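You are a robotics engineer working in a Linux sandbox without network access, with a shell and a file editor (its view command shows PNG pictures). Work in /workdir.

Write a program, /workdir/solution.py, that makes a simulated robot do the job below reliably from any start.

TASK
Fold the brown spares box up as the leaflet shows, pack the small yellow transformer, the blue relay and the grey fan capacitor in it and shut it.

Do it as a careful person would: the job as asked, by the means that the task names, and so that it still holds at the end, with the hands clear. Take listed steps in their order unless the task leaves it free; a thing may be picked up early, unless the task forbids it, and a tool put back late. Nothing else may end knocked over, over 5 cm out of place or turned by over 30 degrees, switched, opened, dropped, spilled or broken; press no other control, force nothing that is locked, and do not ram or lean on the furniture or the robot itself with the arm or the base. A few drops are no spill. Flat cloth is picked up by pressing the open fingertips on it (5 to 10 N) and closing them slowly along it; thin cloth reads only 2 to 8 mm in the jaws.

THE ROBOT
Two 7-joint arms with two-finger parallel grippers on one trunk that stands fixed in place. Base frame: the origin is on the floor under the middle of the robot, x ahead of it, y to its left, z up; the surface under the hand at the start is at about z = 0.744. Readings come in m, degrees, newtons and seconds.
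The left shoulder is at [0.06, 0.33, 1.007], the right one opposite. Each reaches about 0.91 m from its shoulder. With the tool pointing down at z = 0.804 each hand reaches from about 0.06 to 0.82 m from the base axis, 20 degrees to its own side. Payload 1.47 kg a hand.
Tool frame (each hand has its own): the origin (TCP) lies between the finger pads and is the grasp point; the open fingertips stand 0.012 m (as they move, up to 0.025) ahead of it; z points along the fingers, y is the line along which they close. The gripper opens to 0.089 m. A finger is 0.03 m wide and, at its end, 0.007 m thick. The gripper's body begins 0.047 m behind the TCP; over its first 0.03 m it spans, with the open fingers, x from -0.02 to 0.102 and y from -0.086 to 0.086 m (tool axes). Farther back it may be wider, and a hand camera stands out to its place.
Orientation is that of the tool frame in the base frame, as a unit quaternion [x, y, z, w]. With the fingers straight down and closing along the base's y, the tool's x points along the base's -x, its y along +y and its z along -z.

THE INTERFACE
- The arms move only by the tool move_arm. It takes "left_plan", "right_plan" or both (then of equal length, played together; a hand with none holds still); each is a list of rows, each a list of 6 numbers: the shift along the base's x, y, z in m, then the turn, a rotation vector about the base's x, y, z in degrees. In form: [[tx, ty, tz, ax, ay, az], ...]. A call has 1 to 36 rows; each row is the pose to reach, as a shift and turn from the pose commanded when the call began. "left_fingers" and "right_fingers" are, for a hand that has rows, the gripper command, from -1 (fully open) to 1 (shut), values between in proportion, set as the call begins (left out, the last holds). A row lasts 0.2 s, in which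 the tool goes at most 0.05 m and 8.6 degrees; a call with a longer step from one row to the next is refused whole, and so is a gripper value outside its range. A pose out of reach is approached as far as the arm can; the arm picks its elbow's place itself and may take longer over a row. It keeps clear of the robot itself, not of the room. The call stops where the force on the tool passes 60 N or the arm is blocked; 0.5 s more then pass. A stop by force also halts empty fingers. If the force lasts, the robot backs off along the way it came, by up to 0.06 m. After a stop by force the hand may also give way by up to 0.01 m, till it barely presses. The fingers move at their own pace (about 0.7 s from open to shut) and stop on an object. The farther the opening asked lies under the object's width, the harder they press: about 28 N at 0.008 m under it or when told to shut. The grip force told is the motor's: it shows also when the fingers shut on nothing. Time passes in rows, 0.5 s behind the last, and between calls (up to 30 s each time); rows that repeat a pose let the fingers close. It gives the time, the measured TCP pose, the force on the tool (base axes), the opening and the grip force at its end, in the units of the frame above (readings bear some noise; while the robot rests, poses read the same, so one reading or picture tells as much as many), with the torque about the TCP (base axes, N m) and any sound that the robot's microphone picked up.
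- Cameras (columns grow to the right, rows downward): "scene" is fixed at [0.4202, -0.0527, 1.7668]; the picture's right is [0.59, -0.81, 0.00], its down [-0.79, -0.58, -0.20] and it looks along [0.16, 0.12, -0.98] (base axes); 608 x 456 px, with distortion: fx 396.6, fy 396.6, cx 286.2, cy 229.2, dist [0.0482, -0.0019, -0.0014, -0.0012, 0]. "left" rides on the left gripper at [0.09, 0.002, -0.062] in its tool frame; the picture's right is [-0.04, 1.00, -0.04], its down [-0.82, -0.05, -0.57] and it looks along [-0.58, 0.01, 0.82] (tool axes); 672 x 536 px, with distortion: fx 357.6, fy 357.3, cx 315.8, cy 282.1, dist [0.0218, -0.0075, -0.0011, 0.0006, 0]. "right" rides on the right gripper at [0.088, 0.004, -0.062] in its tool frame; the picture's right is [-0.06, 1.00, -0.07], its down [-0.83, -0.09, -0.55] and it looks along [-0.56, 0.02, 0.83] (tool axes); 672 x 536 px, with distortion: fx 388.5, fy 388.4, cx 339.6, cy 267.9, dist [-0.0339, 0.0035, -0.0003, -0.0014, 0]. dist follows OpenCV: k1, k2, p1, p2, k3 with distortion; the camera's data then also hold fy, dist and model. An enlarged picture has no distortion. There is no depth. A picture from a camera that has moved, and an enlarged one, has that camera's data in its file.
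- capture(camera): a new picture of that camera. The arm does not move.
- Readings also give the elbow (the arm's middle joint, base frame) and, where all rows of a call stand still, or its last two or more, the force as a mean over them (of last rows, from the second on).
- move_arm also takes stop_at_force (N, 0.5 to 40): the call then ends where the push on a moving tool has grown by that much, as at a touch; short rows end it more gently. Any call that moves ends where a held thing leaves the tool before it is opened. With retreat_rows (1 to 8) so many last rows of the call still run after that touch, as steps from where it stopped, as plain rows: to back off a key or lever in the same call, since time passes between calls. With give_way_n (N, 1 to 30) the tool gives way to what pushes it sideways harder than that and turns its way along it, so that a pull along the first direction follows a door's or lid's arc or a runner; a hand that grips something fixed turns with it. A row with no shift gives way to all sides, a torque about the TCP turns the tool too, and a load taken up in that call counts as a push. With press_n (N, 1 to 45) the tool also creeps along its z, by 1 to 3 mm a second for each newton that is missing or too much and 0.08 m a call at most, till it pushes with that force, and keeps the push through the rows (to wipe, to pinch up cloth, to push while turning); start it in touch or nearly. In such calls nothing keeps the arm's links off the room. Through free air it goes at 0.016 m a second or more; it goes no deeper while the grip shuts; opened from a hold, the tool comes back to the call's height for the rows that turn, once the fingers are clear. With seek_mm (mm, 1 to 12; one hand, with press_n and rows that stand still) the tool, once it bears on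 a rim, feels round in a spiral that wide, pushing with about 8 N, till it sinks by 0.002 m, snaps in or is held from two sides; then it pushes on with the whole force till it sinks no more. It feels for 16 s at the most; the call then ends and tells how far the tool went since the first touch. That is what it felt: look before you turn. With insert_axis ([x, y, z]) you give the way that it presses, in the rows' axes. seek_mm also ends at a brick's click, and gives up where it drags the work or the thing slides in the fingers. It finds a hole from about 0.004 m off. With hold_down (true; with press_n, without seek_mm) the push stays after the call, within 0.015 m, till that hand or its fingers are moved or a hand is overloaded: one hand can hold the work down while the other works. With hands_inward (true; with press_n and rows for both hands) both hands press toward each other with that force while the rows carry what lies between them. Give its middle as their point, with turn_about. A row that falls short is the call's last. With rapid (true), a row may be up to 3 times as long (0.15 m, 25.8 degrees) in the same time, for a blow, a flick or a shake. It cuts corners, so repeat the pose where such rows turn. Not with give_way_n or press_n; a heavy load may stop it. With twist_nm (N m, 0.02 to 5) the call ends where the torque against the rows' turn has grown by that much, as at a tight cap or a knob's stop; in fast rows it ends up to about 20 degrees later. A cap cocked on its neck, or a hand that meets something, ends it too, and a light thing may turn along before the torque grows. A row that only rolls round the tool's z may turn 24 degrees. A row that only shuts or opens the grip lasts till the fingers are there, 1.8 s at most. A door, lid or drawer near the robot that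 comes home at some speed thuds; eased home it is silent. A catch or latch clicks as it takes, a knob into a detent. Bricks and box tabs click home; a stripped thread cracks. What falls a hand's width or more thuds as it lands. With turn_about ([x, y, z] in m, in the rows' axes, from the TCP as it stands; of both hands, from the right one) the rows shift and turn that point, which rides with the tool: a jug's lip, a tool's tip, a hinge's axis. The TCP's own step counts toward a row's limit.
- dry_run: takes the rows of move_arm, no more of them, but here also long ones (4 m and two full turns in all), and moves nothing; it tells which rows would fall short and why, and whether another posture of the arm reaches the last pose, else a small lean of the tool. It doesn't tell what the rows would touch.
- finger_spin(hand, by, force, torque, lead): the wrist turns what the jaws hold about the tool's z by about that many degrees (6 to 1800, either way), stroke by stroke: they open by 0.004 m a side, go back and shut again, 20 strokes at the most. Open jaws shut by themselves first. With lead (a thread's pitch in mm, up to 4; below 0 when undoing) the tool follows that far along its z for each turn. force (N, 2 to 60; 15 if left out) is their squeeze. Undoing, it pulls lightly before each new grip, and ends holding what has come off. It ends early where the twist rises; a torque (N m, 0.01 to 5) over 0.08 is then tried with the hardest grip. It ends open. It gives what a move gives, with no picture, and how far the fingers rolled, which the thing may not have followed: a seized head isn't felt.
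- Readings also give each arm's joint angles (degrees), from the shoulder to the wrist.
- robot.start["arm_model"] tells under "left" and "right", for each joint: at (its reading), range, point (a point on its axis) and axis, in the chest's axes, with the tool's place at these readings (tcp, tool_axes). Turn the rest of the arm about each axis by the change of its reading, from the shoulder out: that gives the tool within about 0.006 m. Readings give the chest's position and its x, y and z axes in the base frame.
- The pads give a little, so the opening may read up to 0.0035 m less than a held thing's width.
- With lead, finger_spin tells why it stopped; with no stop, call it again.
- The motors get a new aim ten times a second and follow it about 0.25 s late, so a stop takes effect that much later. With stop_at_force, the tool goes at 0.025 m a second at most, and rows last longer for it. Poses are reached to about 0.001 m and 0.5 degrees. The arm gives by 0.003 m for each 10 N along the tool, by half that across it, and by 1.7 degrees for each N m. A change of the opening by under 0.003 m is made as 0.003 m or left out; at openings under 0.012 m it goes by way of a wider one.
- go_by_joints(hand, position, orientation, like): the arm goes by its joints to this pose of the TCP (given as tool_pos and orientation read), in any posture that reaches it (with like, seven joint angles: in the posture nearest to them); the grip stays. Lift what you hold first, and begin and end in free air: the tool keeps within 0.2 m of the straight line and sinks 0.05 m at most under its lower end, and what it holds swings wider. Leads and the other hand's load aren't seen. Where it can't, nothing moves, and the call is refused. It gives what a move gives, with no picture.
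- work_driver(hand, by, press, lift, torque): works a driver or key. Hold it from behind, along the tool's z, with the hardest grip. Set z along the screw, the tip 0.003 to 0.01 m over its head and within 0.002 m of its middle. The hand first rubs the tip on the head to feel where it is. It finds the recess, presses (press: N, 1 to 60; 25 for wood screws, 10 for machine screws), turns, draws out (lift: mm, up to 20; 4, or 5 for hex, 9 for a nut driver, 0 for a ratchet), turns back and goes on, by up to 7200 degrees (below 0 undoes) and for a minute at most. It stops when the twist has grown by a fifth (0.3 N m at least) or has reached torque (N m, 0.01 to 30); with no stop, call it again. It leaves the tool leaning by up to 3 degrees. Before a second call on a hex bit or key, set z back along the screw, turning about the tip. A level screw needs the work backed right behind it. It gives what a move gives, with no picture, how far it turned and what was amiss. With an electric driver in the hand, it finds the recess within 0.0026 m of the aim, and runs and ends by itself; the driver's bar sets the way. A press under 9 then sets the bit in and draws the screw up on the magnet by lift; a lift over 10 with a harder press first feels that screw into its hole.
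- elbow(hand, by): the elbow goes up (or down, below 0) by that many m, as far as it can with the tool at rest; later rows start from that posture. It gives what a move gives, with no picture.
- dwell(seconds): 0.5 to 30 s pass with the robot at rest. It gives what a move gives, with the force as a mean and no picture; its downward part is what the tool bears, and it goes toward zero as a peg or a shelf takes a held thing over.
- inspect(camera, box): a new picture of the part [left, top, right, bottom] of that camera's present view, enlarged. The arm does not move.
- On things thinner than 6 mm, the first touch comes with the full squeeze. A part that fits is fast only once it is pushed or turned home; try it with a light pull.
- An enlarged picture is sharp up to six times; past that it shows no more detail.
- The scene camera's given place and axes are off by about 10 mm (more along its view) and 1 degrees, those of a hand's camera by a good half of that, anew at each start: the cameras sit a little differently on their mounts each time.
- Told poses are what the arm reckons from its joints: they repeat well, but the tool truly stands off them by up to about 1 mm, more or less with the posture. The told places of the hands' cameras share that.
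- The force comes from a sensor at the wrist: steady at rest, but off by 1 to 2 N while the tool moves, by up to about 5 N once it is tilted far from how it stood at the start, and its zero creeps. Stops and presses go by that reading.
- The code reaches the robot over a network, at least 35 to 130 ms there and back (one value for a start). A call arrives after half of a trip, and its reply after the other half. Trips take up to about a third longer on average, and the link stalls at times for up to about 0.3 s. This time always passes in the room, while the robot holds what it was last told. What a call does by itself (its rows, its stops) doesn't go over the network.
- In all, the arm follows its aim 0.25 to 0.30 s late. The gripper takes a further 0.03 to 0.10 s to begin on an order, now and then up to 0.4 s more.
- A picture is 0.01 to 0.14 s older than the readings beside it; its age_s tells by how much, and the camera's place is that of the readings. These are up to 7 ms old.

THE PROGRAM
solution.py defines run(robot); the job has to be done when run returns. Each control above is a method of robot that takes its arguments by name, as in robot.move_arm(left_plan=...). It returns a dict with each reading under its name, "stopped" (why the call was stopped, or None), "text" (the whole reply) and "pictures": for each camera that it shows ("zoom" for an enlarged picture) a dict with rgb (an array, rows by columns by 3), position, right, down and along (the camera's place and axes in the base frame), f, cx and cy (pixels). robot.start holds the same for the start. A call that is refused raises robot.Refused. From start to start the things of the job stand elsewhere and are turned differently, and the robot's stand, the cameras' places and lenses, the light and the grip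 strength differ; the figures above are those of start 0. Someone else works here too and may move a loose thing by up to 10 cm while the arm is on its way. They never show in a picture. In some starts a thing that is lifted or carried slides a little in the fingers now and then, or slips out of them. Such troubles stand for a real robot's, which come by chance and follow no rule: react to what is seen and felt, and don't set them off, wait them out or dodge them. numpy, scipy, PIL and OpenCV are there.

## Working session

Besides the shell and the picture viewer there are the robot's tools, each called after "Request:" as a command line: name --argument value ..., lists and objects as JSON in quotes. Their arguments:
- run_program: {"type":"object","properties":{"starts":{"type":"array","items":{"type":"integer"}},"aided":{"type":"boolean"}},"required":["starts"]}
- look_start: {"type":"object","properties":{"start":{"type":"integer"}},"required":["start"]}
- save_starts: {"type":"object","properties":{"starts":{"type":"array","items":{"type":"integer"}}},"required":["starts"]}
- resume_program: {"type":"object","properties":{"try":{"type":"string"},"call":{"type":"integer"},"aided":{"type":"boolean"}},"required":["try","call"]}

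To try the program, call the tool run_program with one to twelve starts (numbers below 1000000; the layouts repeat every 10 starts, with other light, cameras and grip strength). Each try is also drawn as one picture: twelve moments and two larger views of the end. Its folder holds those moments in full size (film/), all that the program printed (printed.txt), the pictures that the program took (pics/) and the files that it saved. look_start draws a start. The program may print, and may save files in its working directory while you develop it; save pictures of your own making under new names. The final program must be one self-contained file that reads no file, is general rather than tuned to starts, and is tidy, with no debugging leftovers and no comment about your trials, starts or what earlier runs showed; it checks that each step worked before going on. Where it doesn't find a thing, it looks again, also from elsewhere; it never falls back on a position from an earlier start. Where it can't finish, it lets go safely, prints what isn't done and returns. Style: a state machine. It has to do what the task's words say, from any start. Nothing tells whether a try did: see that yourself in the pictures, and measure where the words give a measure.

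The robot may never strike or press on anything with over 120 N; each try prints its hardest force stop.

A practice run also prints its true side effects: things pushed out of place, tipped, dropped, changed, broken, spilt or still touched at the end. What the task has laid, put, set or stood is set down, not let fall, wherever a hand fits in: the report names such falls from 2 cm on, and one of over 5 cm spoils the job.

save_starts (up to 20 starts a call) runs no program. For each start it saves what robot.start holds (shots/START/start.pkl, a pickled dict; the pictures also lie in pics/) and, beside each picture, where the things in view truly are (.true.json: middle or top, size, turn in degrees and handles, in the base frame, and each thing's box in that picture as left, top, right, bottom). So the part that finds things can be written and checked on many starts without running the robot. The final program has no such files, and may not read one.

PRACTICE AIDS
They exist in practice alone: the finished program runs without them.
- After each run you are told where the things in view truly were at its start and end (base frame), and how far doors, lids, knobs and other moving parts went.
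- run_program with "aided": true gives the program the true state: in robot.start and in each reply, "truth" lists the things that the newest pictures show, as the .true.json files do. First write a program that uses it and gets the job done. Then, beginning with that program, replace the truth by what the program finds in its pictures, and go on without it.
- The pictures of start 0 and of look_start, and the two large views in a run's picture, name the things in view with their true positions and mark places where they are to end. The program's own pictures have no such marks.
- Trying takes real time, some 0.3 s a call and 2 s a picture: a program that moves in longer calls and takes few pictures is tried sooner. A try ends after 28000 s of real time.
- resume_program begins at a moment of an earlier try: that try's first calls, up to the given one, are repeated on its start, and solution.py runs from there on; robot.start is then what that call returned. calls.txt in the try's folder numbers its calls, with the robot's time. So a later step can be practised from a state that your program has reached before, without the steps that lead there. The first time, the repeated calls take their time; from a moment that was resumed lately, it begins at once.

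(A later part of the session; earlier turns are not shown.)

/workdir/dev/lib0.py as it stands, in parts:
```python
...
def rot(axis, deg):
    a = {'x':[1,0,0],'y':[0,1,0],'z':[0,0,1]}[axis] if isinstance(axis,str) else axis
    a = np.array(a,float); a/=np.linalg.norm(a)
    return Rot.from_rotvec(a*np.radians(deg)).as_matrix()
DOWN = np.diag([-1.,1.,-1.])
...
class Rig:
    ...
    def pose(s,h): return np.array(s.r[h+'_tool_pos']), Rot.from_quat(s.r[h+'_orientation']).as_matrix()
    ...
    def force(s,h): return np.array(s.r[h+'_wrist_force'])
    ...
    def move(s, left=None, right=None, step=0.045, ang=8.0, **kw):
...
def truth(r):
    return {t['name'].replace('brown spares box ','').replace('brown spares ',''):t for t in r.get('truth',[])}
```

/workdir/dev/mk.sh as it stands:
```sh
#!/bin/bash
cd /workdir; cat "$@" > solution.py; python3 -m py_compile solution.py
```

Request:
run_program --starts '[0]' --aided true

```text
start 0: the program ran to its end; ended at 20 s after 22 calls; force stops 0; side effects: none; picture: runs/004_start0/film.png
truly, at the start (base frame, m): brown spares box middle [0.628, 0.159, 0.745], turned 2.0 degrees; small yellow transformer middle [0.524, -0.102, 0.754], turned -86.0 degrees; brown spares box inside top [0.628, 0.161, 0.747], turned 2.0 degrees; blue relay middle [0.61, -0.086, 0.755], turned 155.0 degrees; grey fan capacitor middle [0.753, -0.02, 0.753], turned 65.0 degrees; brown spares box left side middle [0.517, 0.155, 0.745], turned to 0.0 degrees (shut 90.0, open 0.0); brown spares box left back ear middle [0.514, 0.255, 0.745], turned to 0.0 degrees (shut 90.0, open 0.0); brown spares box left front ear middle [0.521, 0.053, 0.745], turned to -0.0 degrees (shut 90.0, open 0.0); brown spares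 box left lid wing middle [0.521, 0.354, 0.745], turned to 0.0 degrees (shut 90.0, open 0.0); brown spares box back wall middle [0.624, 0.26, 0.745], turned to -0.0 degrees (shut 90.0, open 0.0); brown spares box inner wall middle [0.633, 0.004, 0.745], turned to 0.0 degrees (shut 90.0, open 0.0); brown spares box front wall middle [0.631, 0.058, 0.745], turned to -0.0 degrees (shut 90.0, open 0.0); brown spares box lid middle [0.621, 0.355, 0.745], turned to 0.0 degrees (shut 90.0, open 0.0); brown spares box wall top middle [0.632, 0.031, 0.745], turned to -0.0 degrees (shut 90.0, open 0.0); brown spares box lid flap middle [0.618, 0.446, 0.745], turned to 0.0 degrees (shut 90.0, open 0.0); brown spares box right side middle [0.738, 0.163, 0.745], turned to 0.0 degrees (shut 90.0, open 0.0)
truly, at the end (base frame, m): brown spares box middle [0.628, 0.159, 0.745], turned 2.0 degrees; small yellow transformer middle [0.524, -0.102, 0.754], turned -86.0 degrees; brown spares box inside top [0.628, 0.161, 0.747], turned 2.0 degrees; blue relay middle [0.61, -0.086, 0.755], turned 155.0 degrees; grey fan capacitor middle [0.753, -0.02, 0.753], turned 65.0 degrees; brown spares box left front ear middle [0.521, 0.053, 0.745], turned to -0.0 degrees (shut 90.0, open 0.0); brown spares box left side middle [0.517, 0.155, 0.745], turned to 0.0 degrees (shut 90.0, open 0.0); brown spares box front wall middle [0.631, 0.058, 0.745], turned to -0.0 degrees (shut 90.0, open 0.0); brown spares box wall top middle [0.632, 0.031, 0.745], turned to -0.0 degrees (shut 90.0, open 0.0); brown spares box inner wall middle [0.633, 0.004, 0.745], turned to 0.0 degrees (shut 90.0, open 0.0); brown spares box left back ear middle [0.514, 0.255, 0.745], turned to 0.0 degrees (shut 90.0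, open 0.0); brown spares box back wall middle [0.624, 0.26, 0.745], turned to -0.0 degrees (shut 90.0, open 0.0); brown spares box right front ear middle [0.742, 0.06, 0.745], turned to -0.0 degrees (shut 90.0, open 0.0); brown spares box right side middle [0.738, 0.163, 0.745], turned to 0.0 degrees (shut 90.0, open 0.0); brown spares box left lid wing middle [0.521, 0.354, 0.745], turned to 0.0 degrees (shut 90.0, open 0.0); brown spares box lid middle [0.621, 0.355, 0.745], turned to 0.0 degrees (shut 90.0, open 0.0)
truly, parts that move: brown spares box left side turns from 90 (shut) to 0 (open) degrees: 0 at the start, 0 to 0 on the way, 0 at the end; brown spares box left back ear turns from 90 (shut) to 0 (open) degrees: 0 at the start, 0 to 0 on the way, 0 at the end; brown spares box left front ear turns from 90 (shut) to 0 (open) degrees: -0 at the start, -0 to -0 on the way, -0 at the end; brown spares box left lid wing turns from 90 (shut) to 0 (open) degrees: 0 at the start, 0 to 0 on the way, 0 at the end; brown spares box back wall turns from 90 (shut) to 0 (open) degrees: -0 at the start, -0 to -0 on the way, -0 at the end; brown spares box inner wall turns from 90 (shut) to 0 (open) degrees: 0 at the start, 0 to 0 on the way, 0 at the end; brown spares box front wall turns from 90 (shut) to 0 (open) degrees: -0 at the start, -0 to -0 on the way, -0 at the end; brown spares box lid turns from 90 (shut) to 0 (open) degrees: 0 at the start, 0 to 0 on the way, 0 at the end
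time_s: 8.2
left_tool_pos: [0.4531, 0.0477, 0.9527]
left_orientation: [0.326, -0.327, 0.627, 0.628]
left_wrist_force: [-1.5, -0.7, 0.5]
left_wrist_torque: [0.02, 0.0, 0.25]
left_gripper_width: 0.0888
left_finger_force: 0.1
left_joint angles: [116.6, -93.6, -111.2, 129.9, 51.7, 52.6, -154.1]
left_elbow: [0.2341, 0.569, 0.9699]
right_tool_pos: [0.4495, -0.1499, 1.0]
right_orientation: [0.706, 0.708, 0.001, 0.001]
right_wrist_force: [0.1, 0.0, -0.1]
right_wrist_torque: [0.0, 0.03, 0.0]
right_gripper_width: 0.0888
right_finger_force: 0.1
right_joint angles: [54.6, -10.1, -27.8, 121.1, -5.1, 67.9, -61.1]
right_elbow: [0.0771, -0.349, 1.304]
left joints allow a turn about the tool's z of: [40.0, -340.0]
right joints allow a turn about the tool's z of: [240.0, -160.0]
chest position: [0.0, -0.0, 1.0071]
chest axes: [[1.0, 0.0, 0.0], [0.0, 1.0, 0.0], [0.0, 0.0, 1.0]]
[0.4522 0.1504 0.9903] [-0.0072 -1.     -0.0031]
(array([ 0.4519, -0.1507,  0.9903]), array([[-0.0028,  1.    ,  0.0028],
       [ 1.    ,  0.0028,  0.    ],
       [-0.    ,  0.0028, -1.    ]]))
(array([ 0.4519, -0.1507,  0.9903]), array([[-0.0028,  1.    ,  0.0028],
       [ 1.    ,  0.0028,  0.    ],
       [-0.    ,  0.0028, -1.    ]]))
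(array([ 0.4522, -0.1507,  0.9905]), array([[ 1.   , -0.002,  0.   ],
       [-0.002, -1.   , -0.   ],
       [ 0.   ,  0.   , -1.   ]]))
(array([ 0.4522, -0.1507,  0.9905]), array([[ 1.   , -0.002,  0.   ],
       [-0.002, -1.   , -0.   ],
       [ 0.   ,  0.   , -1.   ]]))
```

```bash
cd /workdir; ls runs/004_start0/pics | grep png | tr '\n' ' '; cat runs/004_start0/pics/002_zoom.json; cat > dev/vis0.py <<'EOF'
import numpy as np, cv2, json
def load(f):
    c=json.load(open(f.replace('.png','.json'))); c['rgb']=cv2.imread(f)[:,:,::-1].copy(); return c
def project(c,P):
    d=np.asarray(P,float)-c['position']; z=d@np.array(c['along']); x=d@np.array(c['right'])/z; y=d@np.array(c['down'])/z
    k1,k2,p1,p2,k3=c.get('dist') or [0]*5
    r2=x*x+y*y; g=1+r2*(k1+r2*(k2+r2*k3))
    xd=x*g+2*p1*x*y+p2*(r2+2*x*x); yd=y*g+p1*(r2+2*y*y)+2*p2*x*y
    return np.stack([c['cx']+c['f']*xd,c['cy']+c.get('fy',c['f'])*yd],-1)
def rectify(c,o,ex,ey,xr,yr,res):
    X,Y=np.meshgrid(np.arange(xr[0],xr[1],res*np.sign(xr[1]-xr[0])),np.arange(yr[0],yr[1],res*np.sign(yr[1]-yr[0])))
    P=np.array(o)+X[...,None]*np.array(ex)+Y[...,None]*np.array(ey)
    uv=project(c,P).astype(np.float32)
    return cv2.remap(c['rgb'],uv[...,0],uv[...,1],cv2.INTER_LINEAR)
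def grid(im,xr,yr,res,step=0.01,col=(0,255,255)):
    o=im.copy()
    for v in np.arange(-1,1,step):
        i=int(round((v-xr[0])/res*np.sign(xr[1]-xr[0]))); j=int(round((v-yr[0])/res*np.sign(yr[1]-yr[0])))
        cv2.line(o,(i,0),(i,9999),col,1); cv2.line(o,(0,j),(9999,j),col,1)
    o=cv2.addWeighted(o,0.25,im,0.75,0)
    for v in np.arange(-1,1,step):
        i=int(round((v-xr[0])/res*np.sign(xr[1]-xr[0]))); j=int(round((v-yr[0])/res*np.sign(yr[1]-yr[0])))
        cv2.putText(o,'%d'%round(v*1000),(i-10,10),0,0.3,col,1); cv2.putText(o,'%d'%round(v*1000),(0,j+3),0,0.3,col,1)
    return o
EOF
python3 - <<'EOF'
import sys,glob; sys.path.insert(0,'dev')
from vis0 import *
fs=sorted(glob.glob('runs/004_start0/pics/*zoom.png'))
a=np.radians(2.05); ex=np.array([np.cos(a),np.sin(a),0]); ey=np.array([-np.sin(a),np.cos(a),0])
xr=(-0.21,0.34); yr=(-0.17,0.17); res=0.00033
out=None
for f in fs[:7]:
    im=rectify(load(f),[0.628,0.159,0.747],ey,ex,xr,yr,res)
    m=cv2.erode((im.sum(2)>0).astype(np.uint8),np.ones((5,5)))>0
    if out is None: out=im
    else: out[m]=im[m]
cv2.imwrite('tmp/blank_raw.png',out[:,:,::-1])
cv2.imwrite('tmp/blank.png',grid(out,xr,yr,res)[:,:,::-1])
ims=[]
for f in fs[7:]:
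    xr=(-0.07,0.07); yr=(-0.085,0.035); res=0.0002
    c=load(f); c['rgb']=(255*(c['rgb']/255.)**0.5).astype(np.uint8)
    ims.append(grid(rectify(c,[0.452,-0.1507+0.012,0.9903],[1,0,0],[0,0,-1],xr,yr,res),xr,yr,res))
cv2.imwrite('tmp/fing.png',np.vstack([np.hstack(ims[:2]),np.hstack(ims[2:])])[:,:,::-1])
EOF
```

```text
000_left.png 000_right.png 000_scene.png 002_zoom.png 003_zoom.png 004_zoom.png 005_zoom.png 006_zoom.png 007_zoom.png 008_zoom.png 011_left.png 013_left.png 014_zoom.png 016_left.png 017_zoom.png 020_left.png 021_zoom.png 023_left.png 024_zoom.png {"position": [0.4202, -0.0527, 1.7668], "right": [0.5916, -0.8063, 0.0], "down": [-0.7897, -0.5794, -0.2018], "along": [0.1627, 0.1194, -0.9794], "f": 1096.6, "cx": 361.7, "cy": 313.9, "age_s": 0.017}
```

View /workdir/tmp/blank.png

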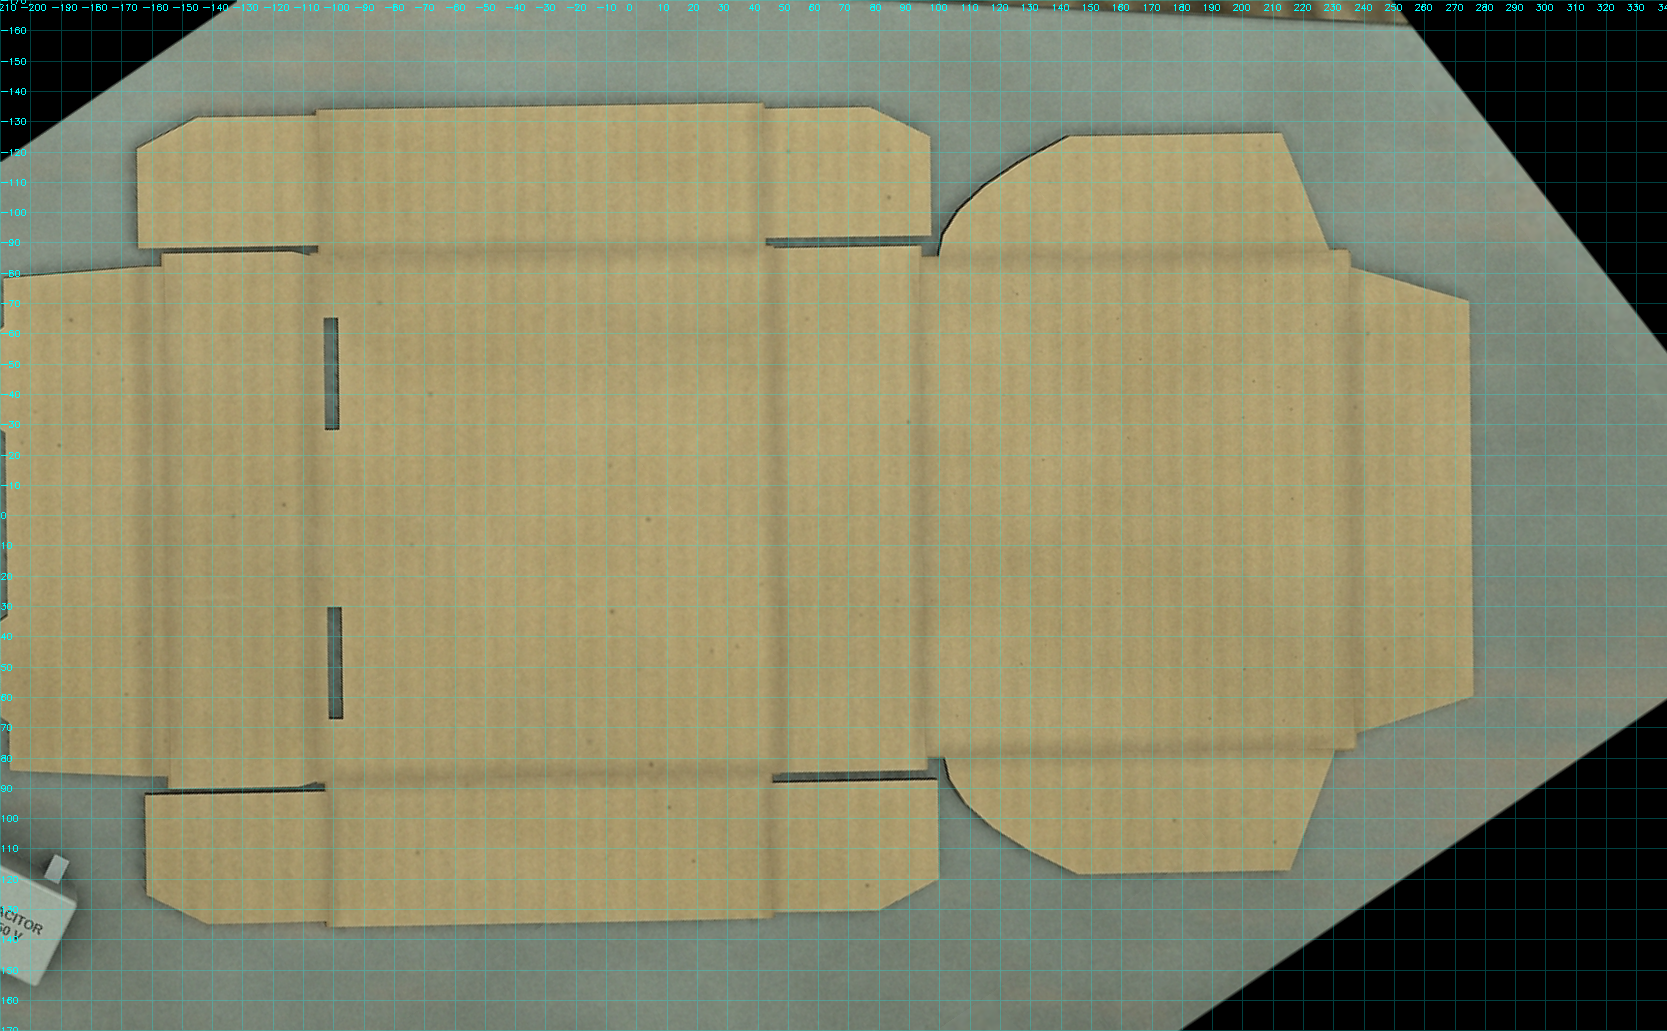

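View /workdir/tmp/fing.png

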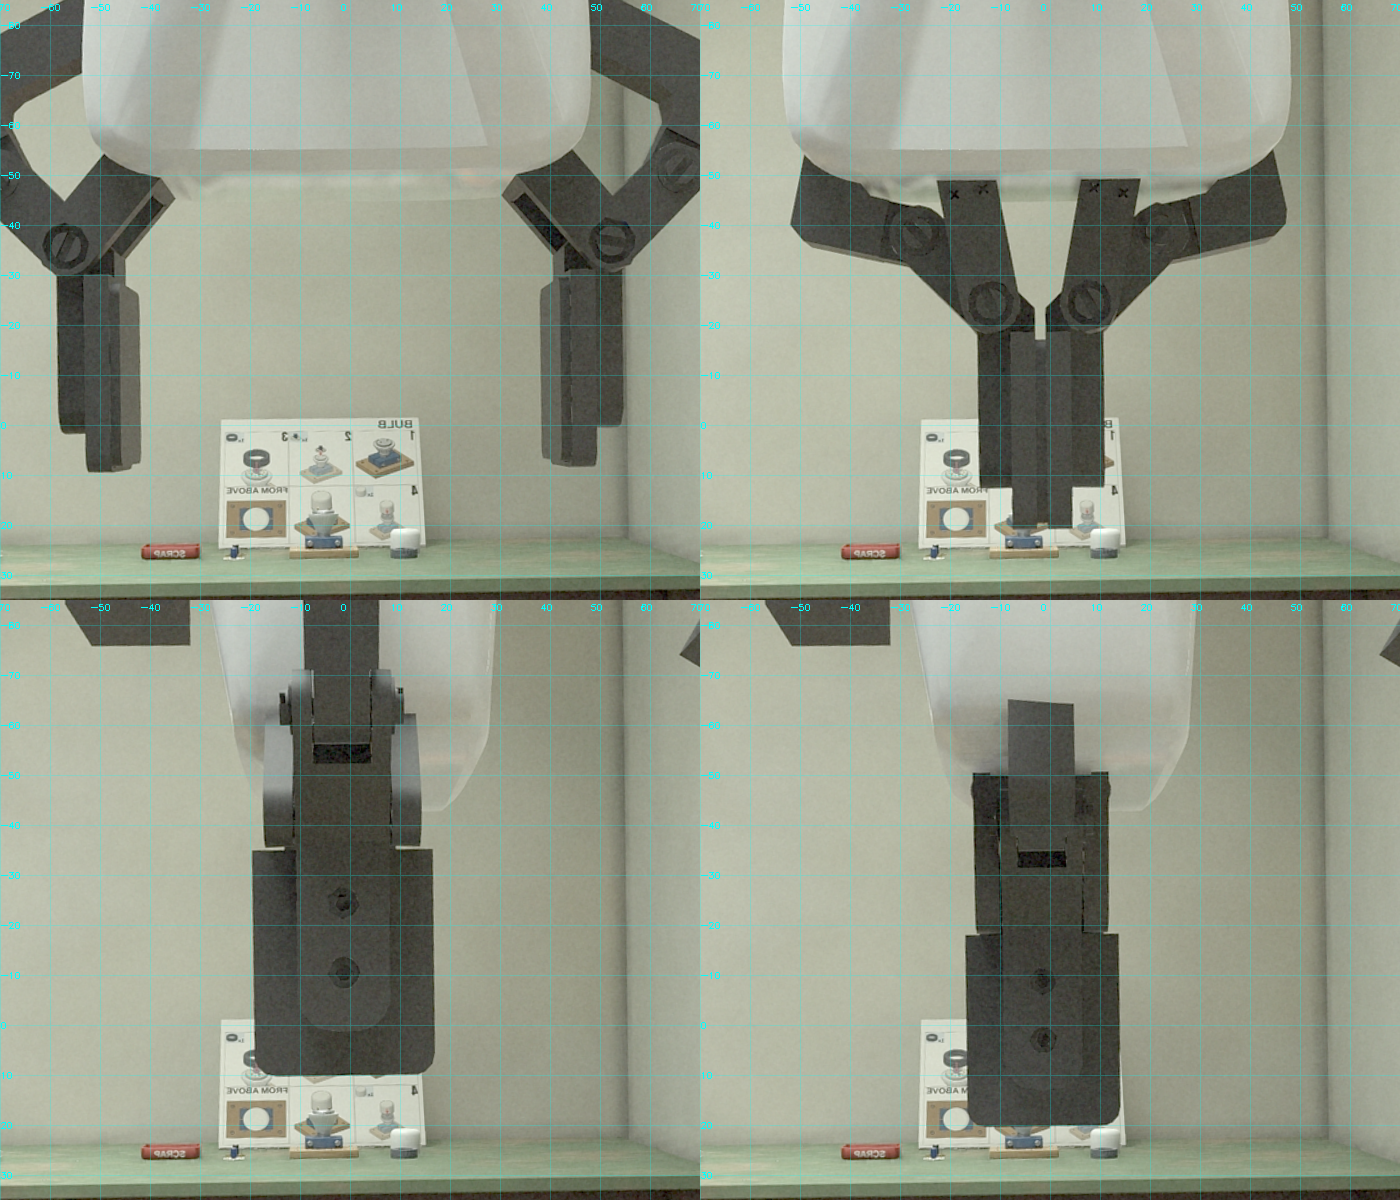

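```bash
cd /workdir; cat >> dev/lib0.py <<'EOF'
def tipz(w): return 0.012+np.sqrt(0.055**2-(0.035465-(0.0889-w)/2)**2)-0.042039
def fing(w): return float(np.clip(1-2*w/0.0889,-1,1))
SHORT={'left side':'LS','right side':'RS','left front ear':'LFE','right front ear':'RFE','left back ear':'LBE','right back ear':'RBE','front wall':'FW','wall top':'WT','inner wall':'IW','back wall':'BW','lid':'LID','lid flap':'FL','left lid wing':'LW','right lid wing':'RW'}
def rep(g,tag=''):
    T=truth(g.r); s=tag+' t%.0f'%g.r['time_s']
    if 'box' in T: s+=' box%s y%s t%s'%(T['box']['centre'],T['box']['yaw'],T['box']['tilt'])
    for n,k in SHORT.items():
        if n in T and abs(T[n]['now'])>0.5: s+=' %s%g'%(k,T[n]['now'])
    for h in ('left','right'):
        s+=' F%s%s'%(h[0],g.r.get(h+'_mean force',g.r[h+'_wrist_force']))
    for k in g.r:
        if 'sound' in k or 'hear' in k: s+=' %s:%s'%(k,g.r[k])
    print(s.replace(', ',','))
EOF
cat > dev/e3.py <<'EOF'
def run(robot):
    g=Rig(robot)
    T=truth(robot.start); B=rot('z',2.05); o=np.array([0.628,0.159,0.744])
    def P(x,y,z,R,w=0,off=(0,0)): 
        R=B@R
        return (o+B@np.array([x,y,z])-R@np.array([off[0],off[1],tipz(w)]),R)
    RL=rot('x',-25)@rot('z',-90)@DOWN
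    RR=rot('x',0)@DOWN
    g.move(left=[P(0.0,0.05,0.15,RL),P(0.0,0.05,0.012,RL)],left_fingers=1)
    g.move(left=P(0.0,0.05,-0.005,RL),stop_at_force=3,step=0.002); print(g.r['text'][:700])
    g.move(left=[g.cmd['left']]*6,press_n=12,hold_down=True,insert_axis=[0,0,-1]); print(g.r['text'][:600])
    g.move(right=[P(-0.142,-0.02,0.1,RR,0,(-0.015,0)),P(-0.142,-0.02,0.008,RR,0,(-0.015,0))],right_fingers=1); rep(g)
    g.move(right=P(-0.142,-0.02,-0.005,RR,0,(-0.015,0)),stop_at_force=2,step=0.001); rep(g); print(g.pose('right')[0])
    for z in (-0.001,0,0.0005,0.001):
        g.move(right=[P(-0.142,-0.02,z,RR,0,(-0.015,0))]*3); rep(g,'z%g'%z); print(g.pose('right')[0],g.cmd['right'][0])
    x=-0.138
    while x<-0.13:
        g.move(right=[P(x,-0.02,0.0005,RR,0,(-0.015,0))]*3); rep(g,'x%.4f'%x)
        if g.force('right')[0]<-4: break
        x+=0.0005
    r=-0.0865-x
    for a in (3,6,10,15,20,25,30,40,50):
        g.move(right=[P(-0.0865-r*np.cos(np.radians(a)),-0.02,0.0005+r*np.sin(np.radians(a)),RR,0,(-0.015,0))]*3); rep(g,'a%g'%a)
    g.move(right=[P(-0.15,-0.02,0.05,RR,0,(-0.015,0))]*3); rep(g,'free')
    g.r=robot.dwell(seconds=5); rep(g,'free')
EOF
dev/mk.sh dev/lib0.py dev/e3.py
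```

```text
(no output)
```

Request:
run_program --starts '[0]' --aided true

```text
start 0: the program ran to its end; ended at 56 s after 36 calls; force stops 0; side effects: none; picture: runs/005_start0/film.png
truly, at the start (base frame, m): brown spares box middle [0.628, 0.159, 0.745], turned 2.0 degrees; small yellow transformer middle [0.524, -0.102, 0.754], turned -86.0 degrees; brown spares box inside top [0.628, 0.161, 0.747], turned 2.0 degrees; blue relay middle [0.61, -0.086, 0.755], turned 155.0 degrees; grey fan capacitor middle [0.753, -0.02, 0.753], turned 65.0 degrees; brown spares box left side middle [0.517, 0.155, 0.745], turned to 0.0 degrees (shut 90.0, open 0.0); brown spares box left back ear middle [0.514, 0.255, 0.745], turned to 0.0 degrees (shut 90.0, open 0.0); brown spares box left front ear middle [0.521, 0.053, 0.745], turned to -0.0 degrees (shut 90.0, open 0.0); brown spares box left lid wing middle [0.521, 0.354, 0.745], turned to 0.0 degrees (shut 90.0, open 0.0); brown spares box back wall middle [0.624, 0.26, 0.745], turned to -0.0 degrees (shut 90.0, open 0.0); brown spares box inner wall middle [0.633, 0.004, 0.745], turned to 0.0 degrees (shut 90.0, open 0.0); brown spares box front wall middle [0.631, 0.058, 0.745], turned to -0.0 degrees (shut 90.0, open 0.0); brown spares box lid middle [0.621, 0.355, 0.745], turned to 0.0 degrees (shut 90.0, open 0.0); brown spares box wall top middle [0.632, 0.031, 0.745], turned to -0.0 degrees (shut 90.0, open 0.0); brown spares box lid flap middle [0.618, 0.446, 0.745], turned to 0.0 degrees (shut 90.0, open 0.0); brown spares box right side middle [0.738, 0.163, 0.745], turned to 0.0 degrees (shut 90.0, open 0.0)
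truly, at the end (base frame, m): brown spares box middle [0.633, 0.16, 0.745], turned 3.0 degrees; small yellow transformer middle [0.524, -0.102, 0.754], turned -86.0 degrees; brown spares box inside top [0.633, 0.161, 0.747], turned 3.0 degrees; blue relay middle [0.61, -0.086, 0.755], turned 155.0 degrees; grey fan capacitor middle [0.753, -0.02, 0.753], turned 65.0 degrees; brown spares box left side middle [0.522, 0.155, 0.745], turned to -0.0 degrees (shut 90.0, open 0.0); brown spares box left front ear middle [0.527, 0.052, 0.745], turned to 0.0 degrees (shut 90.0, open 0.0); brown spares box left back ear middle [0.518, 0.255, 0.745], turned to 0.0 degrees (shut 90.0, open 0.0); brown spares box front wall middle [0.637, 0.059, 0.745], turned to 0.0 degrees (shut 90.0, open 0.0); brown spares box back wall middle [0.628, 0.26, 0.745], turned to -0.0 degrees (shut 90.0, open 0.0); brown spares box wall top middle [0.639, 0.032, 0.745], turned to -0.0 degrees (shut 90.0, open 0.0); brown spares box inner wall middle [0.64, 0.005, 0.745], turned to -0.0 degrees (shut 90.0, open 0.0); brown spares box left lid wing middle [0.523, 0.354, 0.745], turned to 0.0 degrees (shut 90.0, open 0.0); brown spares box lid middle [0.624, 0.356, 0.745], turned to 0.0 degrees (shut 90.0, open 0.0); brown spares box right back ear middle [0.738, 0.265, 0.745], turned to 0.0 degrees (shut 90.0, open 0.0); brown spares box right side middle [0.743, 0.165, 0.745], turned to -0.0 degrees (shut 90.0, open 0.0)
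truly, parts that move: brown spares box left side turns from 90 (shut) to 0 (open) degrees: 0 at the start, 0 to 0 on the way, -0 at the end; brown spares box left back ear turns from 90 (shut) to 0 (open) degrees: 0 at the start, 0 to 0 on the way, 0 at the end; brown spares box left front ear turns from 90 (shut) to 0 (open) degrees: -0 at the start, -0 to -0 on the way, 0 at the end; brown spares box left lid wing turns from 90 (shut) to 0 (open) degrees: 0 at the start, 0 to 0 on the way, 0 at the end; brown spares box back wall turns from 90 (shut) to 0 (open) degrees: -0 at the start, -0 to -0 on the way, -0 at the end; brown spares box inner wall turns from 90 (shut) to 0 (open) degrees: 0 at the start, 0 to 0 on the way, -0 at the end; brown spares box front wall turns from 90 (shut) to 0 (open) degrees: -0 at the start, -0 to -0 on the way, 0 at the end; brown spares box lid turns from 90 (shut) to 0 (open) degrees: 0 at the start, 0 to 0 on the way, 0 at the end
718 0.1332 0.7682] [0.4718 0.1334 0.7682]
z0.0005 t15 box[0.628,0.159,0.745] y2.0 t0 Fl[0.07,-0.09,-0.08] Fr[-0.2,0.0,0.05]
[0.4718 0.1333 0.7682] [0.4718 0.1334 0.7687]
z0.001 t17 box[0.628,0.159,0.745] y2.0 t0 Fl[0.04,-0.08,-0.06] Fr[-0.24,0.05,0.22]
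[0.4716 0.1334 0.7692] [0.4718 0.1334 0.7692]
x-0.1380 t18 box[0.628,0.159,0.745] y2.0 t0 Fl[0.05,-0.09,-0.02] Fr[-0.21,0.02,0.22]
x-0.1375 t19 box[0.628,0.159,0.745] y2.0 t0 Fl[0.03,-0.09,-0.07] Fr[-0.12,0.03,0.08]
x-0.1370 t21 box[0.628,0.159,0.745] y2.0 t0 Fl[0.03,-0.07,-0.05] Fr[-0.13,0.06,0.06]
x-0.1365 t22 box[0.628,0.159,0.745] y2.0 t0 Fl[-0.01,-0.09,-0.06] Fr[-0.14,0.07,0.04]
x-0.1360 t23 box[0.628,0.159,0.745] y2.0 t0 Fl[0.01,-0.07,-0.07] Fr[-0.25,0.25,-0.01]
x-0.1355 t24 box[0.628,0.159,0.745] y2.0 t0 Fl[0.03,-0.04,-0.09] Fr[-0.24,0.24,-0.03]
x-0.1350 t26 box[0.628,0.159,0.745] y2.0 t0 Fl[0.02,-0.03,-0.06] Fr[-0.21,0.2,-0.03]
x-0.1345 t27 box[0.628,0.159,0.745] y2.0 t0 Fl[0.02,-0.03,-0.02] Fr[-0.2,0.17,-0.08]
x-0.1340 t28 box[0.628,0.159,0.745] y2.0 t0 Fl[0.01,-0.05,-0.01] Fr[-0.06,0.31,0.02]
x-0.1335 t30 box[0.629,0.159,0.745] y2.0 t0 Fl[-0.01,-0.07,0.0] Fr[-0.27,0.24,0.21]
x-0.1330 t31 box[0.629,0.159,0.745] y2.0 t0 Fl[0.0,0.0,0.0] Fr[-0.22,0.2,0.17]
x-0.1325 t32 box[0.631,0.159,0.745] y2.0 t0 Fl[0.03,-0.05,-0.02] Fr[-0.22,-0.01,0.3]
x-0.1320 t33 box[0.631,0.159,0.745] y2.0 t0 Fl[0.06,-0.03,-0.01] Fr[-0.21,0.01,0.22]
x-0.1315 t35 box[0.631,0.159,0.745] y2.0 t0 Fl[0.07,-0.01,0.0] Fr[-0.21,0.0,0.2]
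x-0.1310 t36 box[0.632,0.16,0.745] y3.0 t0 Fl[0.05,0.0,0.04] Fr[-0.23,0.06,0.16]
x-0.1305 t37 box[0.632,0.16,0.745] y3.0 t0 Fl[0.06,0.0,0.03] Fr[-0.12,0.04,0.03]
a3 t38 box[0.633,0.16,0.745] y3.0 t0 Fl[0.09,0.0,0.01] Fr[-0.07,0.04,0.06]
a6 t40 box[0.633,0.16,0.745] y3.0 t0 Fl[0.07,0.03,0.03] Fr[0.11,0.01,-0.18]
a10 t41 box[0.633,0.16,0.745] y3.0 t0 Fl[0.07,0.01,0.03] Fr[-0.01,0.13,0.13]
a15 t42 box[0.633,0.16,0.745] y3.0 t0 Fl[0.09,0.03,-0.02] Fr[-0.08,0.05,0.09]
a20 t44 box[0.633,0.16,0.745] y3.0 t0 Fl[0.05,0.05,0.03] Fr[0.11,0.17,-0.02]
a25 t45 box[0.633,0.16,0.745] y3.0 t0 Fl[0.05,0.05,0.01] Fr[-0.1,0.22,-0.07]
a30 t46 box[0.633,0.16,0.745] y3.0 t0 Fl[0.08,0.05,-0.03] Fr[-0.14,-0.12,-0.02]
a40 t48 box[0.633,0.16,0.745] y3.0 t0 Fl[0.05,0.08,-0.04] Fr[-0.19,-0.07,-0.05]
a50 t49 box[0.633,0.16,0.745] y3.0 t0 Fl[0.03,0.07,-0.07] Fr[-0.04,0.14,-0.08]
free t50 box[0.633,0.16,0.745] y3.0 t0 Fl[0.11,0.03,0.03] Fr[-0.33,-0.12,-0.02]
free t56 box[0.633,0.16,0.745] y3.0 t0 Fl[0.08,0.05,0.04] Fr[-0.09,0.08,0.02]
```

```bash
cd /workdir; head -45 runs/005_start0/printed.txt | grep -v '^right_\|elbow\|orient\|grip\|finger'
```

```text
SHORT left 0.1926598111364047 time_s: 2.4
left_tool_pos: [0.5506, 0.2087, 0.955]
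left_wrist_force: [0.2, -0.2, -0.4]
left_wrist_torque: [0.02, -0.02, 0.0]
left_joint angles: [128.5, -103.3, -56.2, 113.0, -85.7, 109.5, -175.7]
left_elb
SHORT left 0.19409951790647098 time_s: 4.8
left_tool_pos: [0.5495, 0.2106, 0.9392]
left_wrist_force: [0.1, -0.2, -0.1]
left_wrist_torque: [0.04, -0.02, 0.01]
left_joint angles: [129.0, -106.9, -55.9, 114.1, -88.5, 111.6, -175.3]
left_elbo
time_s: 4.8
left_tool_pos: [0.5495, 0.2106, 0.9392]
left_wrist_force: [0.1, -0.2, -0.1]
left_wrist_torque: [0.04, -0.02, 0.01]
left_joint angles: [129.0, -106.9, -55.9, 114.1, -88.5, 111.6, -175.3]
left joints allow a turn about the tool's z of: [0.0, -3
SHORT left 0.1871080767743998 time_s: 6.0
left_tool_pos: [0.5494, 0.2103, 0.9315]
left_wrist_force: [0.2, -0.3, 0.0]
left_mean force: [0.07, -0.09, -0.04]
left_still pressing with: 12
left_wrist_torque: [0.05, -0.01, 0.01]
```

```bash
cd /workdir; cat >> dev/lib0.py <<'EOF'
NOM=np.diag([1.,-1.,-1.])
def home(g):
    L=[(np.array([0.42,0.22,1.0]),rot('z',a)@DOWN) for a in (90,180)]
    R=[(np.array([0.42,-0.22,1.0]),rot('z',-a)@DOWN) for a in (90,180)]
    g.move(left=L,right=R,left_fingers=1,right_fingers=1)
    print(g.r['left_joint angles'],g.r['right_joint angles'])
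EOF
sed -i "s/RL=rot('x',-25)@rot('z',-90)@DOWN/home(g); RL=rot('x',-25)@rot('z',60)@NOM/; s/RR=rot('x',0)@DOWN/RR=NOM/; s/(-0.015,0)/(0.015,0)/g; s/; print(g.r\['text'\]\[:[67]00\])/; rep(g); print(g.pose('left')[0])/" dev/e3.py; sed -i "s/RR=NOM/RR=rot('z',-90)@NOM/; s/(0.015,0)/(0,-0.0065)/g" dev/e3.py; dev/mk.sh dev/lib0.py dev/e3.py
```

```text
(no output)
```

Request:
run_program --starts '[0]' --aided true

```text
start 0: the program ran to its end; ended at 63 s after 37 calls; force stops 0; side effects: spares is still touched; picture: runs/006_start0/film.png
truly, at the start (base frame, m): brown spares box middle [0.628, 0.159, 0.745], turned 2.0 degrees; small yellow transformer middle [0.524, -0.102, 0.754], turned -86.0 degrees; brown spares box inside top [0.628, 0.161, 0.747], turned 2.0 degrees; blue relay middle [0.61, -0.086, 0.755], turned 155.0 degrees; grey fan capacitor middle [0.753, -0.02, 0.753], turned 65.0 degrees; brown spares box left side middle [0.517, 0.155, 0.745], turned to 0.0 degrees (shut 90.0, open 0.0); brown spares box left back ear middle [0.514, 0.255, 0.745], turned to 0.0 degrees (shut 90.0, open 0.0); brown spares box left front ear middle [0.521, 0.053, 0.745], turned to -0.0 degrees (shut 90.0, open 0.0); brown spares box left lid wing middle [0.521, 0.354, 0.745], turned to 0.0 degrees (shut 90.0, open 0.0); brown spares box back wall middle [0.624, 0.26, 0.745], turned to -0.0 degrees (shut 90.0, open 0.0); brown spares box inner wall middle [0.633, 0.004, 0.745], turned to 0.0 degrees (shut 90.0, open 0.0); brown spares box front wall middle [0.631, 0.058, 0.745], turned to -0.0 degrees (shut 90.0, open 0.0); brown spares box lid middle [0.621, 0.355, 0.745], turned to 0.0 degrees (shut 90.0, open 0.0); brown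 spares box wall top middle [0.632, 0.031, 0.745], turned to -0.0 degrees (shut 90.0, open 0.0); brown spares box lid flap middle [0.618, 0.446, 0.745], turned to 0.0 degrees (shut 90.0, open 0.0); brown spares box right side middle [0.738, 0.163, 0.745], turned to 0.0 degrees (shut 90.0, open 0.0)
truly, at the end (base frame, m): brown spares box middle [0.631, 0.159, 0.745], turned 2.0 degrees; small yellow transformer middle [0.524, -0.102, 0.754], turned -86.0 degrees; brown spares box inside top [0.631, 0.16, 0.747], turned 2.0 degrees; blue relay middle [0.61, -0.086, 0.755], turned 155.0 degrees; grey fan capacitor middle [0.753, -0.02, 0.753], turned 65.0 degrees; brown spares box back wall middle [0.628, 0.259, 0.745], turned to 0.0 degrees (shut 90.0, open 0.0); brown spares box left side middle [0.521, 0.155, 0.745], turned to 0.0 degrees (shut 90.0, open 0.0); brown spares box left front ear middle [0.524, 0.053, 0.745], turned to 0.0 degrees (shut 90.0, open 0.0); brown spares box left back ear middle [0.518, 0.255, 0.745], turned to 0.0 degrees (shut 90.0, open 0.0); brown spares box right back ear middle [0.738, 0.263, 0.745], turned to 0.0 degrees (shut 90.0, open 0.0); brown spares box right side middle [0.742, 0.162, 0.745], turned to 0.0 degrees (shut 90.0, open 0.0); brown spares box lid middle [0.625, 0.355, 0.745], turned to -0.0 degrees (shut 90.0, open 0.0); brown spares box front wall middle [0.635, 0.058, 0.745], turned to -0.0 degrees (shut 90.0, open 0.0); brown spares box left lid wing middle [0.524, 0.355, 0.745], turned to 0.0 degrees (shut 90.0, open 0.0); brown spares box right lid wing middle [0.725, 0.361, 0.745], turned to 0.0 degrees (shut 90.0, open 0.0); brown spares box wall top middle [0.636, 0.031, 0.745], turned to 0.0 degrees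 (shut 90.0, open 0.0)
truly, parts that move: brown spares box left side turns from 90 (shut) to 0 (open) degrees: 0 at the start, 0 to 0 on the way, 0 at the end; brown spares box left back ear turns from 90 (shut) to 0 (open) degrees: 0 at the start, 0 to 0 on the way, 0 at the end; brown spares box left front ear turns from 90 (shut) to 0 (open) degrees: -0 at the start, -0 to -0 on the way, 0 at the end; brown spares box left lid wing turns from 90 (shut) to 0 (open) degrees: 0 at the start, 0 to 0 on the way, 0 at the end; brown spares box back wall turns from 90 (shut) to 0 (open) degrees: -0 at the start, -0 to -0 on the way, 0 at the end; brown spares box inner wall turns from 90 (shut) to 0 (open) degrees: 0 at the start, 0 to 0 on the way, 0 at the end; brown spares box front wall turns from 90 (shut) to 0 (open) degrees: -0 at the start, -0 to -0 on the way, -0 at the end; brown spares box lid turns from 90 (shut) to 0 (open) degrees: 0 at the start, 0 to 0 on the way, -0 at the end
.0005 t22 box[0.631,0.159,0.745] y2.0 t0 Fl[-1.18,-0.01,11.1] Fr[0.23,0.25,0.55]
[0.4805 0.134  0.7683] [0.4803 0.1337 0.7687]
z0.001 t24 box[0.631,0.159,0.745] y2.0 t0 Fl[-1.15,0.03,11.1] Fr[-0.03,0.14,-0.05]
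[0.4807 0.1333 0.7694] [0.4803 0.1337 0.7692]
x-0.1380 t25 box[0.631,0.159,0.745] y2.0 t0 Fl[-2.16,0.21,12.42] Fr[0.03,0.09,0.09]
x-0.1375 t26 box[0.631,0.159,0.745] y2.0 t0 Fl[-1.7,0.13,11.43] Fr[0.0,0.1,0.08]
x-0.1370 t28 box[0.631,0.159,0.745] y2.0 t0 Fl[-1.63,0.13,11.43] Fr[-0.11,0.08,0.18]
x-0.1365 t29 box[0.631,0.159,0.745] y2.0 t0 Fl[-1.56,0.12,11.4] Fr[-0.13,0.01,0.17]
x-0.1360 t30 box[0.631,0.159,0.745] y2.0 t0 Fl[-1.48,0.09,11.34] Fr[-0.04,-0.08,0.12]
x-0.1355 t31 box[0.631,0.159,0.745] y2.0 t0 Fl[-1.38,0.11,11.32] Fr[-0.01,-0.11,0.1]
x-0.1350 t33 box[0.631,0.159,0.745] y2.0 t0 Fl[-1.29,0.07,11.28] Fr[0.08,0.05,-0.01]
x-0.1345 t34 box[0.631,0.159,0.745] y2.0 t0 Fl[-1.2,0.05,11.27] Fr[0.05,0.05,-0.02]
x-0.1340 t35 box[0.631,0.159,0.745] y2.0 t0 Fl[-1.16,0.08,11.24] Fr[0.03,0.04,0.06]
x-0.1335 t36 box[0.631,0.159,0.745] y2.0 t0 Fl[-1.1,0.08,11.24] Fr[0.03,-0.02,0.11]
x-0.1330 t38 box[0.631,0.159,0.745] y2.0 t0 Fl[-1.04,0.08,11.23] Fr[-0.06,0.02,-0.17]
x-0.1325 t39 box[0.631,0.159,0.745] y2.0 t0 Fl[-1.01,0.05,11.22] Fr[0.11,0.02,-0.04]
x-0.1320 t40 box[0.631,0.159,0.745] y2.0 t0 Fl[-0.95,0.09,11.16] Fr[0.06,0.02,0.01]
x-0.1315 t42 box[0.631,0.159,0.745] y2.0 t0 Fl[-0.84,0.05,11.1] Fr[-0.51,0.39,0.8]
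x-0.1310 t43 box[0.631,0.159,0.745] y2.0 t0 Fl[-0.81,0.06,11.1] Fr[-0.38,0.72,1.06]
x-0.1305 t44 box[0.631,0.159,0.745] y2.0 t0 Fl[-0.82,0.08,11.08] Fr[-0.28,0.76,1.14]
a3 t45 box[0.631,0.159,0.745] y2.0 t0 Fl[-0.75,0.05,11.03] Fr[-0.79,0.17,1.18]
a6 t47 box[0.631,0.159,0.745] y2.0 t0 Fl[-0.76,0.06,11.0] Fr[-0.32,-0.05,-0.1]
a10 t48 box[0.631,0.159,0.745] y2.0 t0 Fl[-0.76,0.07,11.0] Fr[-0.07,-0.04,0.01]
a15 t49 box[0.631,0.159,0.745] y2.0 t0 Fl[-1.11,-0.25,11.82] Fr[-0.19,-0.02,-0.05]
a20 t50 box[0.631,0.159,0.745] y2.0 t0 Fl[-1.21,-0.49,12.41] Fr[-0.08,0.17,0.15]
a25 t52 box[0.631,0.159,0.745] y2.0 t0 Fl[-1.17,-0.44,12.42] Fr[-0.27,-0.01,-0.03]
a30 t53 box[0.631,0.159,0.745] y2.0 t0 Fl[-1.13,-0.46,12.43] Fr[-0.34,-0.03,0.19]
a40 t54 box[0.631,0.159,0.745] y2.0 t0 Fl[-1.1,-0.46,12.33] Fr[-0.06,0.07,-0.02]
a50 t56 box[0.631,0.159,0.745] y2.0 t0 Fl[-1.0,-0.46,12.35] Fr[-0.32,-0.13,-0.09]
free t57 box[0.631,0.159,0.745] y2.0 t0 Fl[-0.94,-0.5,12.27] Fr[-0.53,-0.11,0.05]
free t63 box[0.631,0.159,0.745] y2.0 t0 Fl[-1.01,-0.48,12.32] Fr[0.24,-0.05,-0.03]
```

```bash
cd /workdir; head -16 runs/006_start0/printed.txt; cat > dev/e3.py <<'EOF'
def run(robot):
    g=Rig(robot)
    B=rot('z',2.05); o=np.array([0.631,0.159,0.744])
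    def P(x,y,z,R,w=0,off=(0,0)): 
        R=B@R
        return (o+B@np.array([x,y,z])-R@np.array([off[0],off[1],tipz(w)]),R)
    for name,RR,w,off,z0 in (('outer',rot('z',-90)@NOM,0,(0,-0.0065),0.0003),('side',NOM,0,(0.015,0),0.0003),('outer tilt8',rot('y',-8)@rot('z',-90)@NOM,0,(0,-0.0065),0.002),
           ('outer tilt35',rot('y',-35)@rot('z',-90)@NOM,0.03,(0,0.015),0.0035)):
        print(name)
        Q=lambda x,z:P(x,-0.03,z,RR,w,off)
        g.move(right=[Q(-0.15,0.05)]*4+[Q(-0.139,0.008),Q(-0.139,z0)],right_fingers=fing(w))
        x=-0.136; s=''
        while x<-0.128:
            g.move(right=[Q(x,z0)]*3); s+=' %.1f:%s'%(x*1000,g.force('right')[[0,2]])
            if g.force('right')[0]<-4: break
            x+=0.001
        print(s)
        r=-0.0865-x; s=''
        for a in (3,6,10,20,30,40,50):
            g.move(right=[Q(-0.0865-r*np.cos(np.radians(a)),z0+r*np.sin(np.radians(a)))]*3)
            s+=' %d>%d%s'%(a,truth(g.r)['left side']['now'],g.force('right')[[0,2]])
            if a>=10 and truth(g.r)['left side']['now']<2: break
        print(s)
        g.move(right=[Q(-0.15,0.05)]*3); rep(g,'free')
        if truth(g.r)['left side']['now']>2: break
EOF
dev/mk.sh dev/lib0.py dev/e3.py
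```

```text
[35.9, -19.8, -16.8, 130.6, -5.8, 68.6, 22.2] [31.8, -19.9, -13.2, 130.9, -4.7, 68.4, 21.3]
STOP stopped in row 5 (left hand): the force on the tool changed by as much as was asked; the commanded pose now lies on the row's line, as far along as the tool got
 t10 box[0.629,0.159,0.745] y2.0 t0 Fl[0.9,-0.4,0.9] Fr[0.1,0.1,-0.1]
[0.6263 0.2189 0.775 ]
 t12 box[0.63,0.159,0.745] y2.0 t0 Fl[-2.08,-0.16,9.87] Fr[0.09,0.08,-0.21]
[0.628  0.219  0.7737]
 t16 box[0.631,0.159,0.745] y2.0 t0 Fl[-2.1,0.3,11.9] Fr[0.0,0.2,0.4]
STOP stopped in row 11 (right hand): the force on the tool changed by as much as was asked; the commanded pose now lies on the row's line, as far along as the tool got
 t18 box[0.631,0.159,0.745] y2.0 t0 Fl[-1.7,0.0,11.2] Fr[-0.1,-0.1,0.3]
[0.4799 0.1333 0.7684]
z-0.001 t20 box[0.631,0.159,0.745] y2.0 t0 Fl[-1.26,0.04,11.08] Fr[-0.38,-0.2,1.55]
[0.4808 0.1343 0.7683] [0.4803 0.1337 0.7672]
z0 t21 box[0.631,0.159,0.745] y2.0 t0 Fl[-1.21,0.03,11.07] Fr[0.06,0.36,2.1]
[0.4808 0.1343 0.7683] [0.4803 0.1337 0.7682]
z0.0005 t22 box[0.631,0.159,0.745] y2.0 t0 Fl[-1.18,-0.01,11.1] Fr[0.23,0.25,0.55]
[0.4805 0.134  0.7683] [0.4803 0.1337 0.7687]
```

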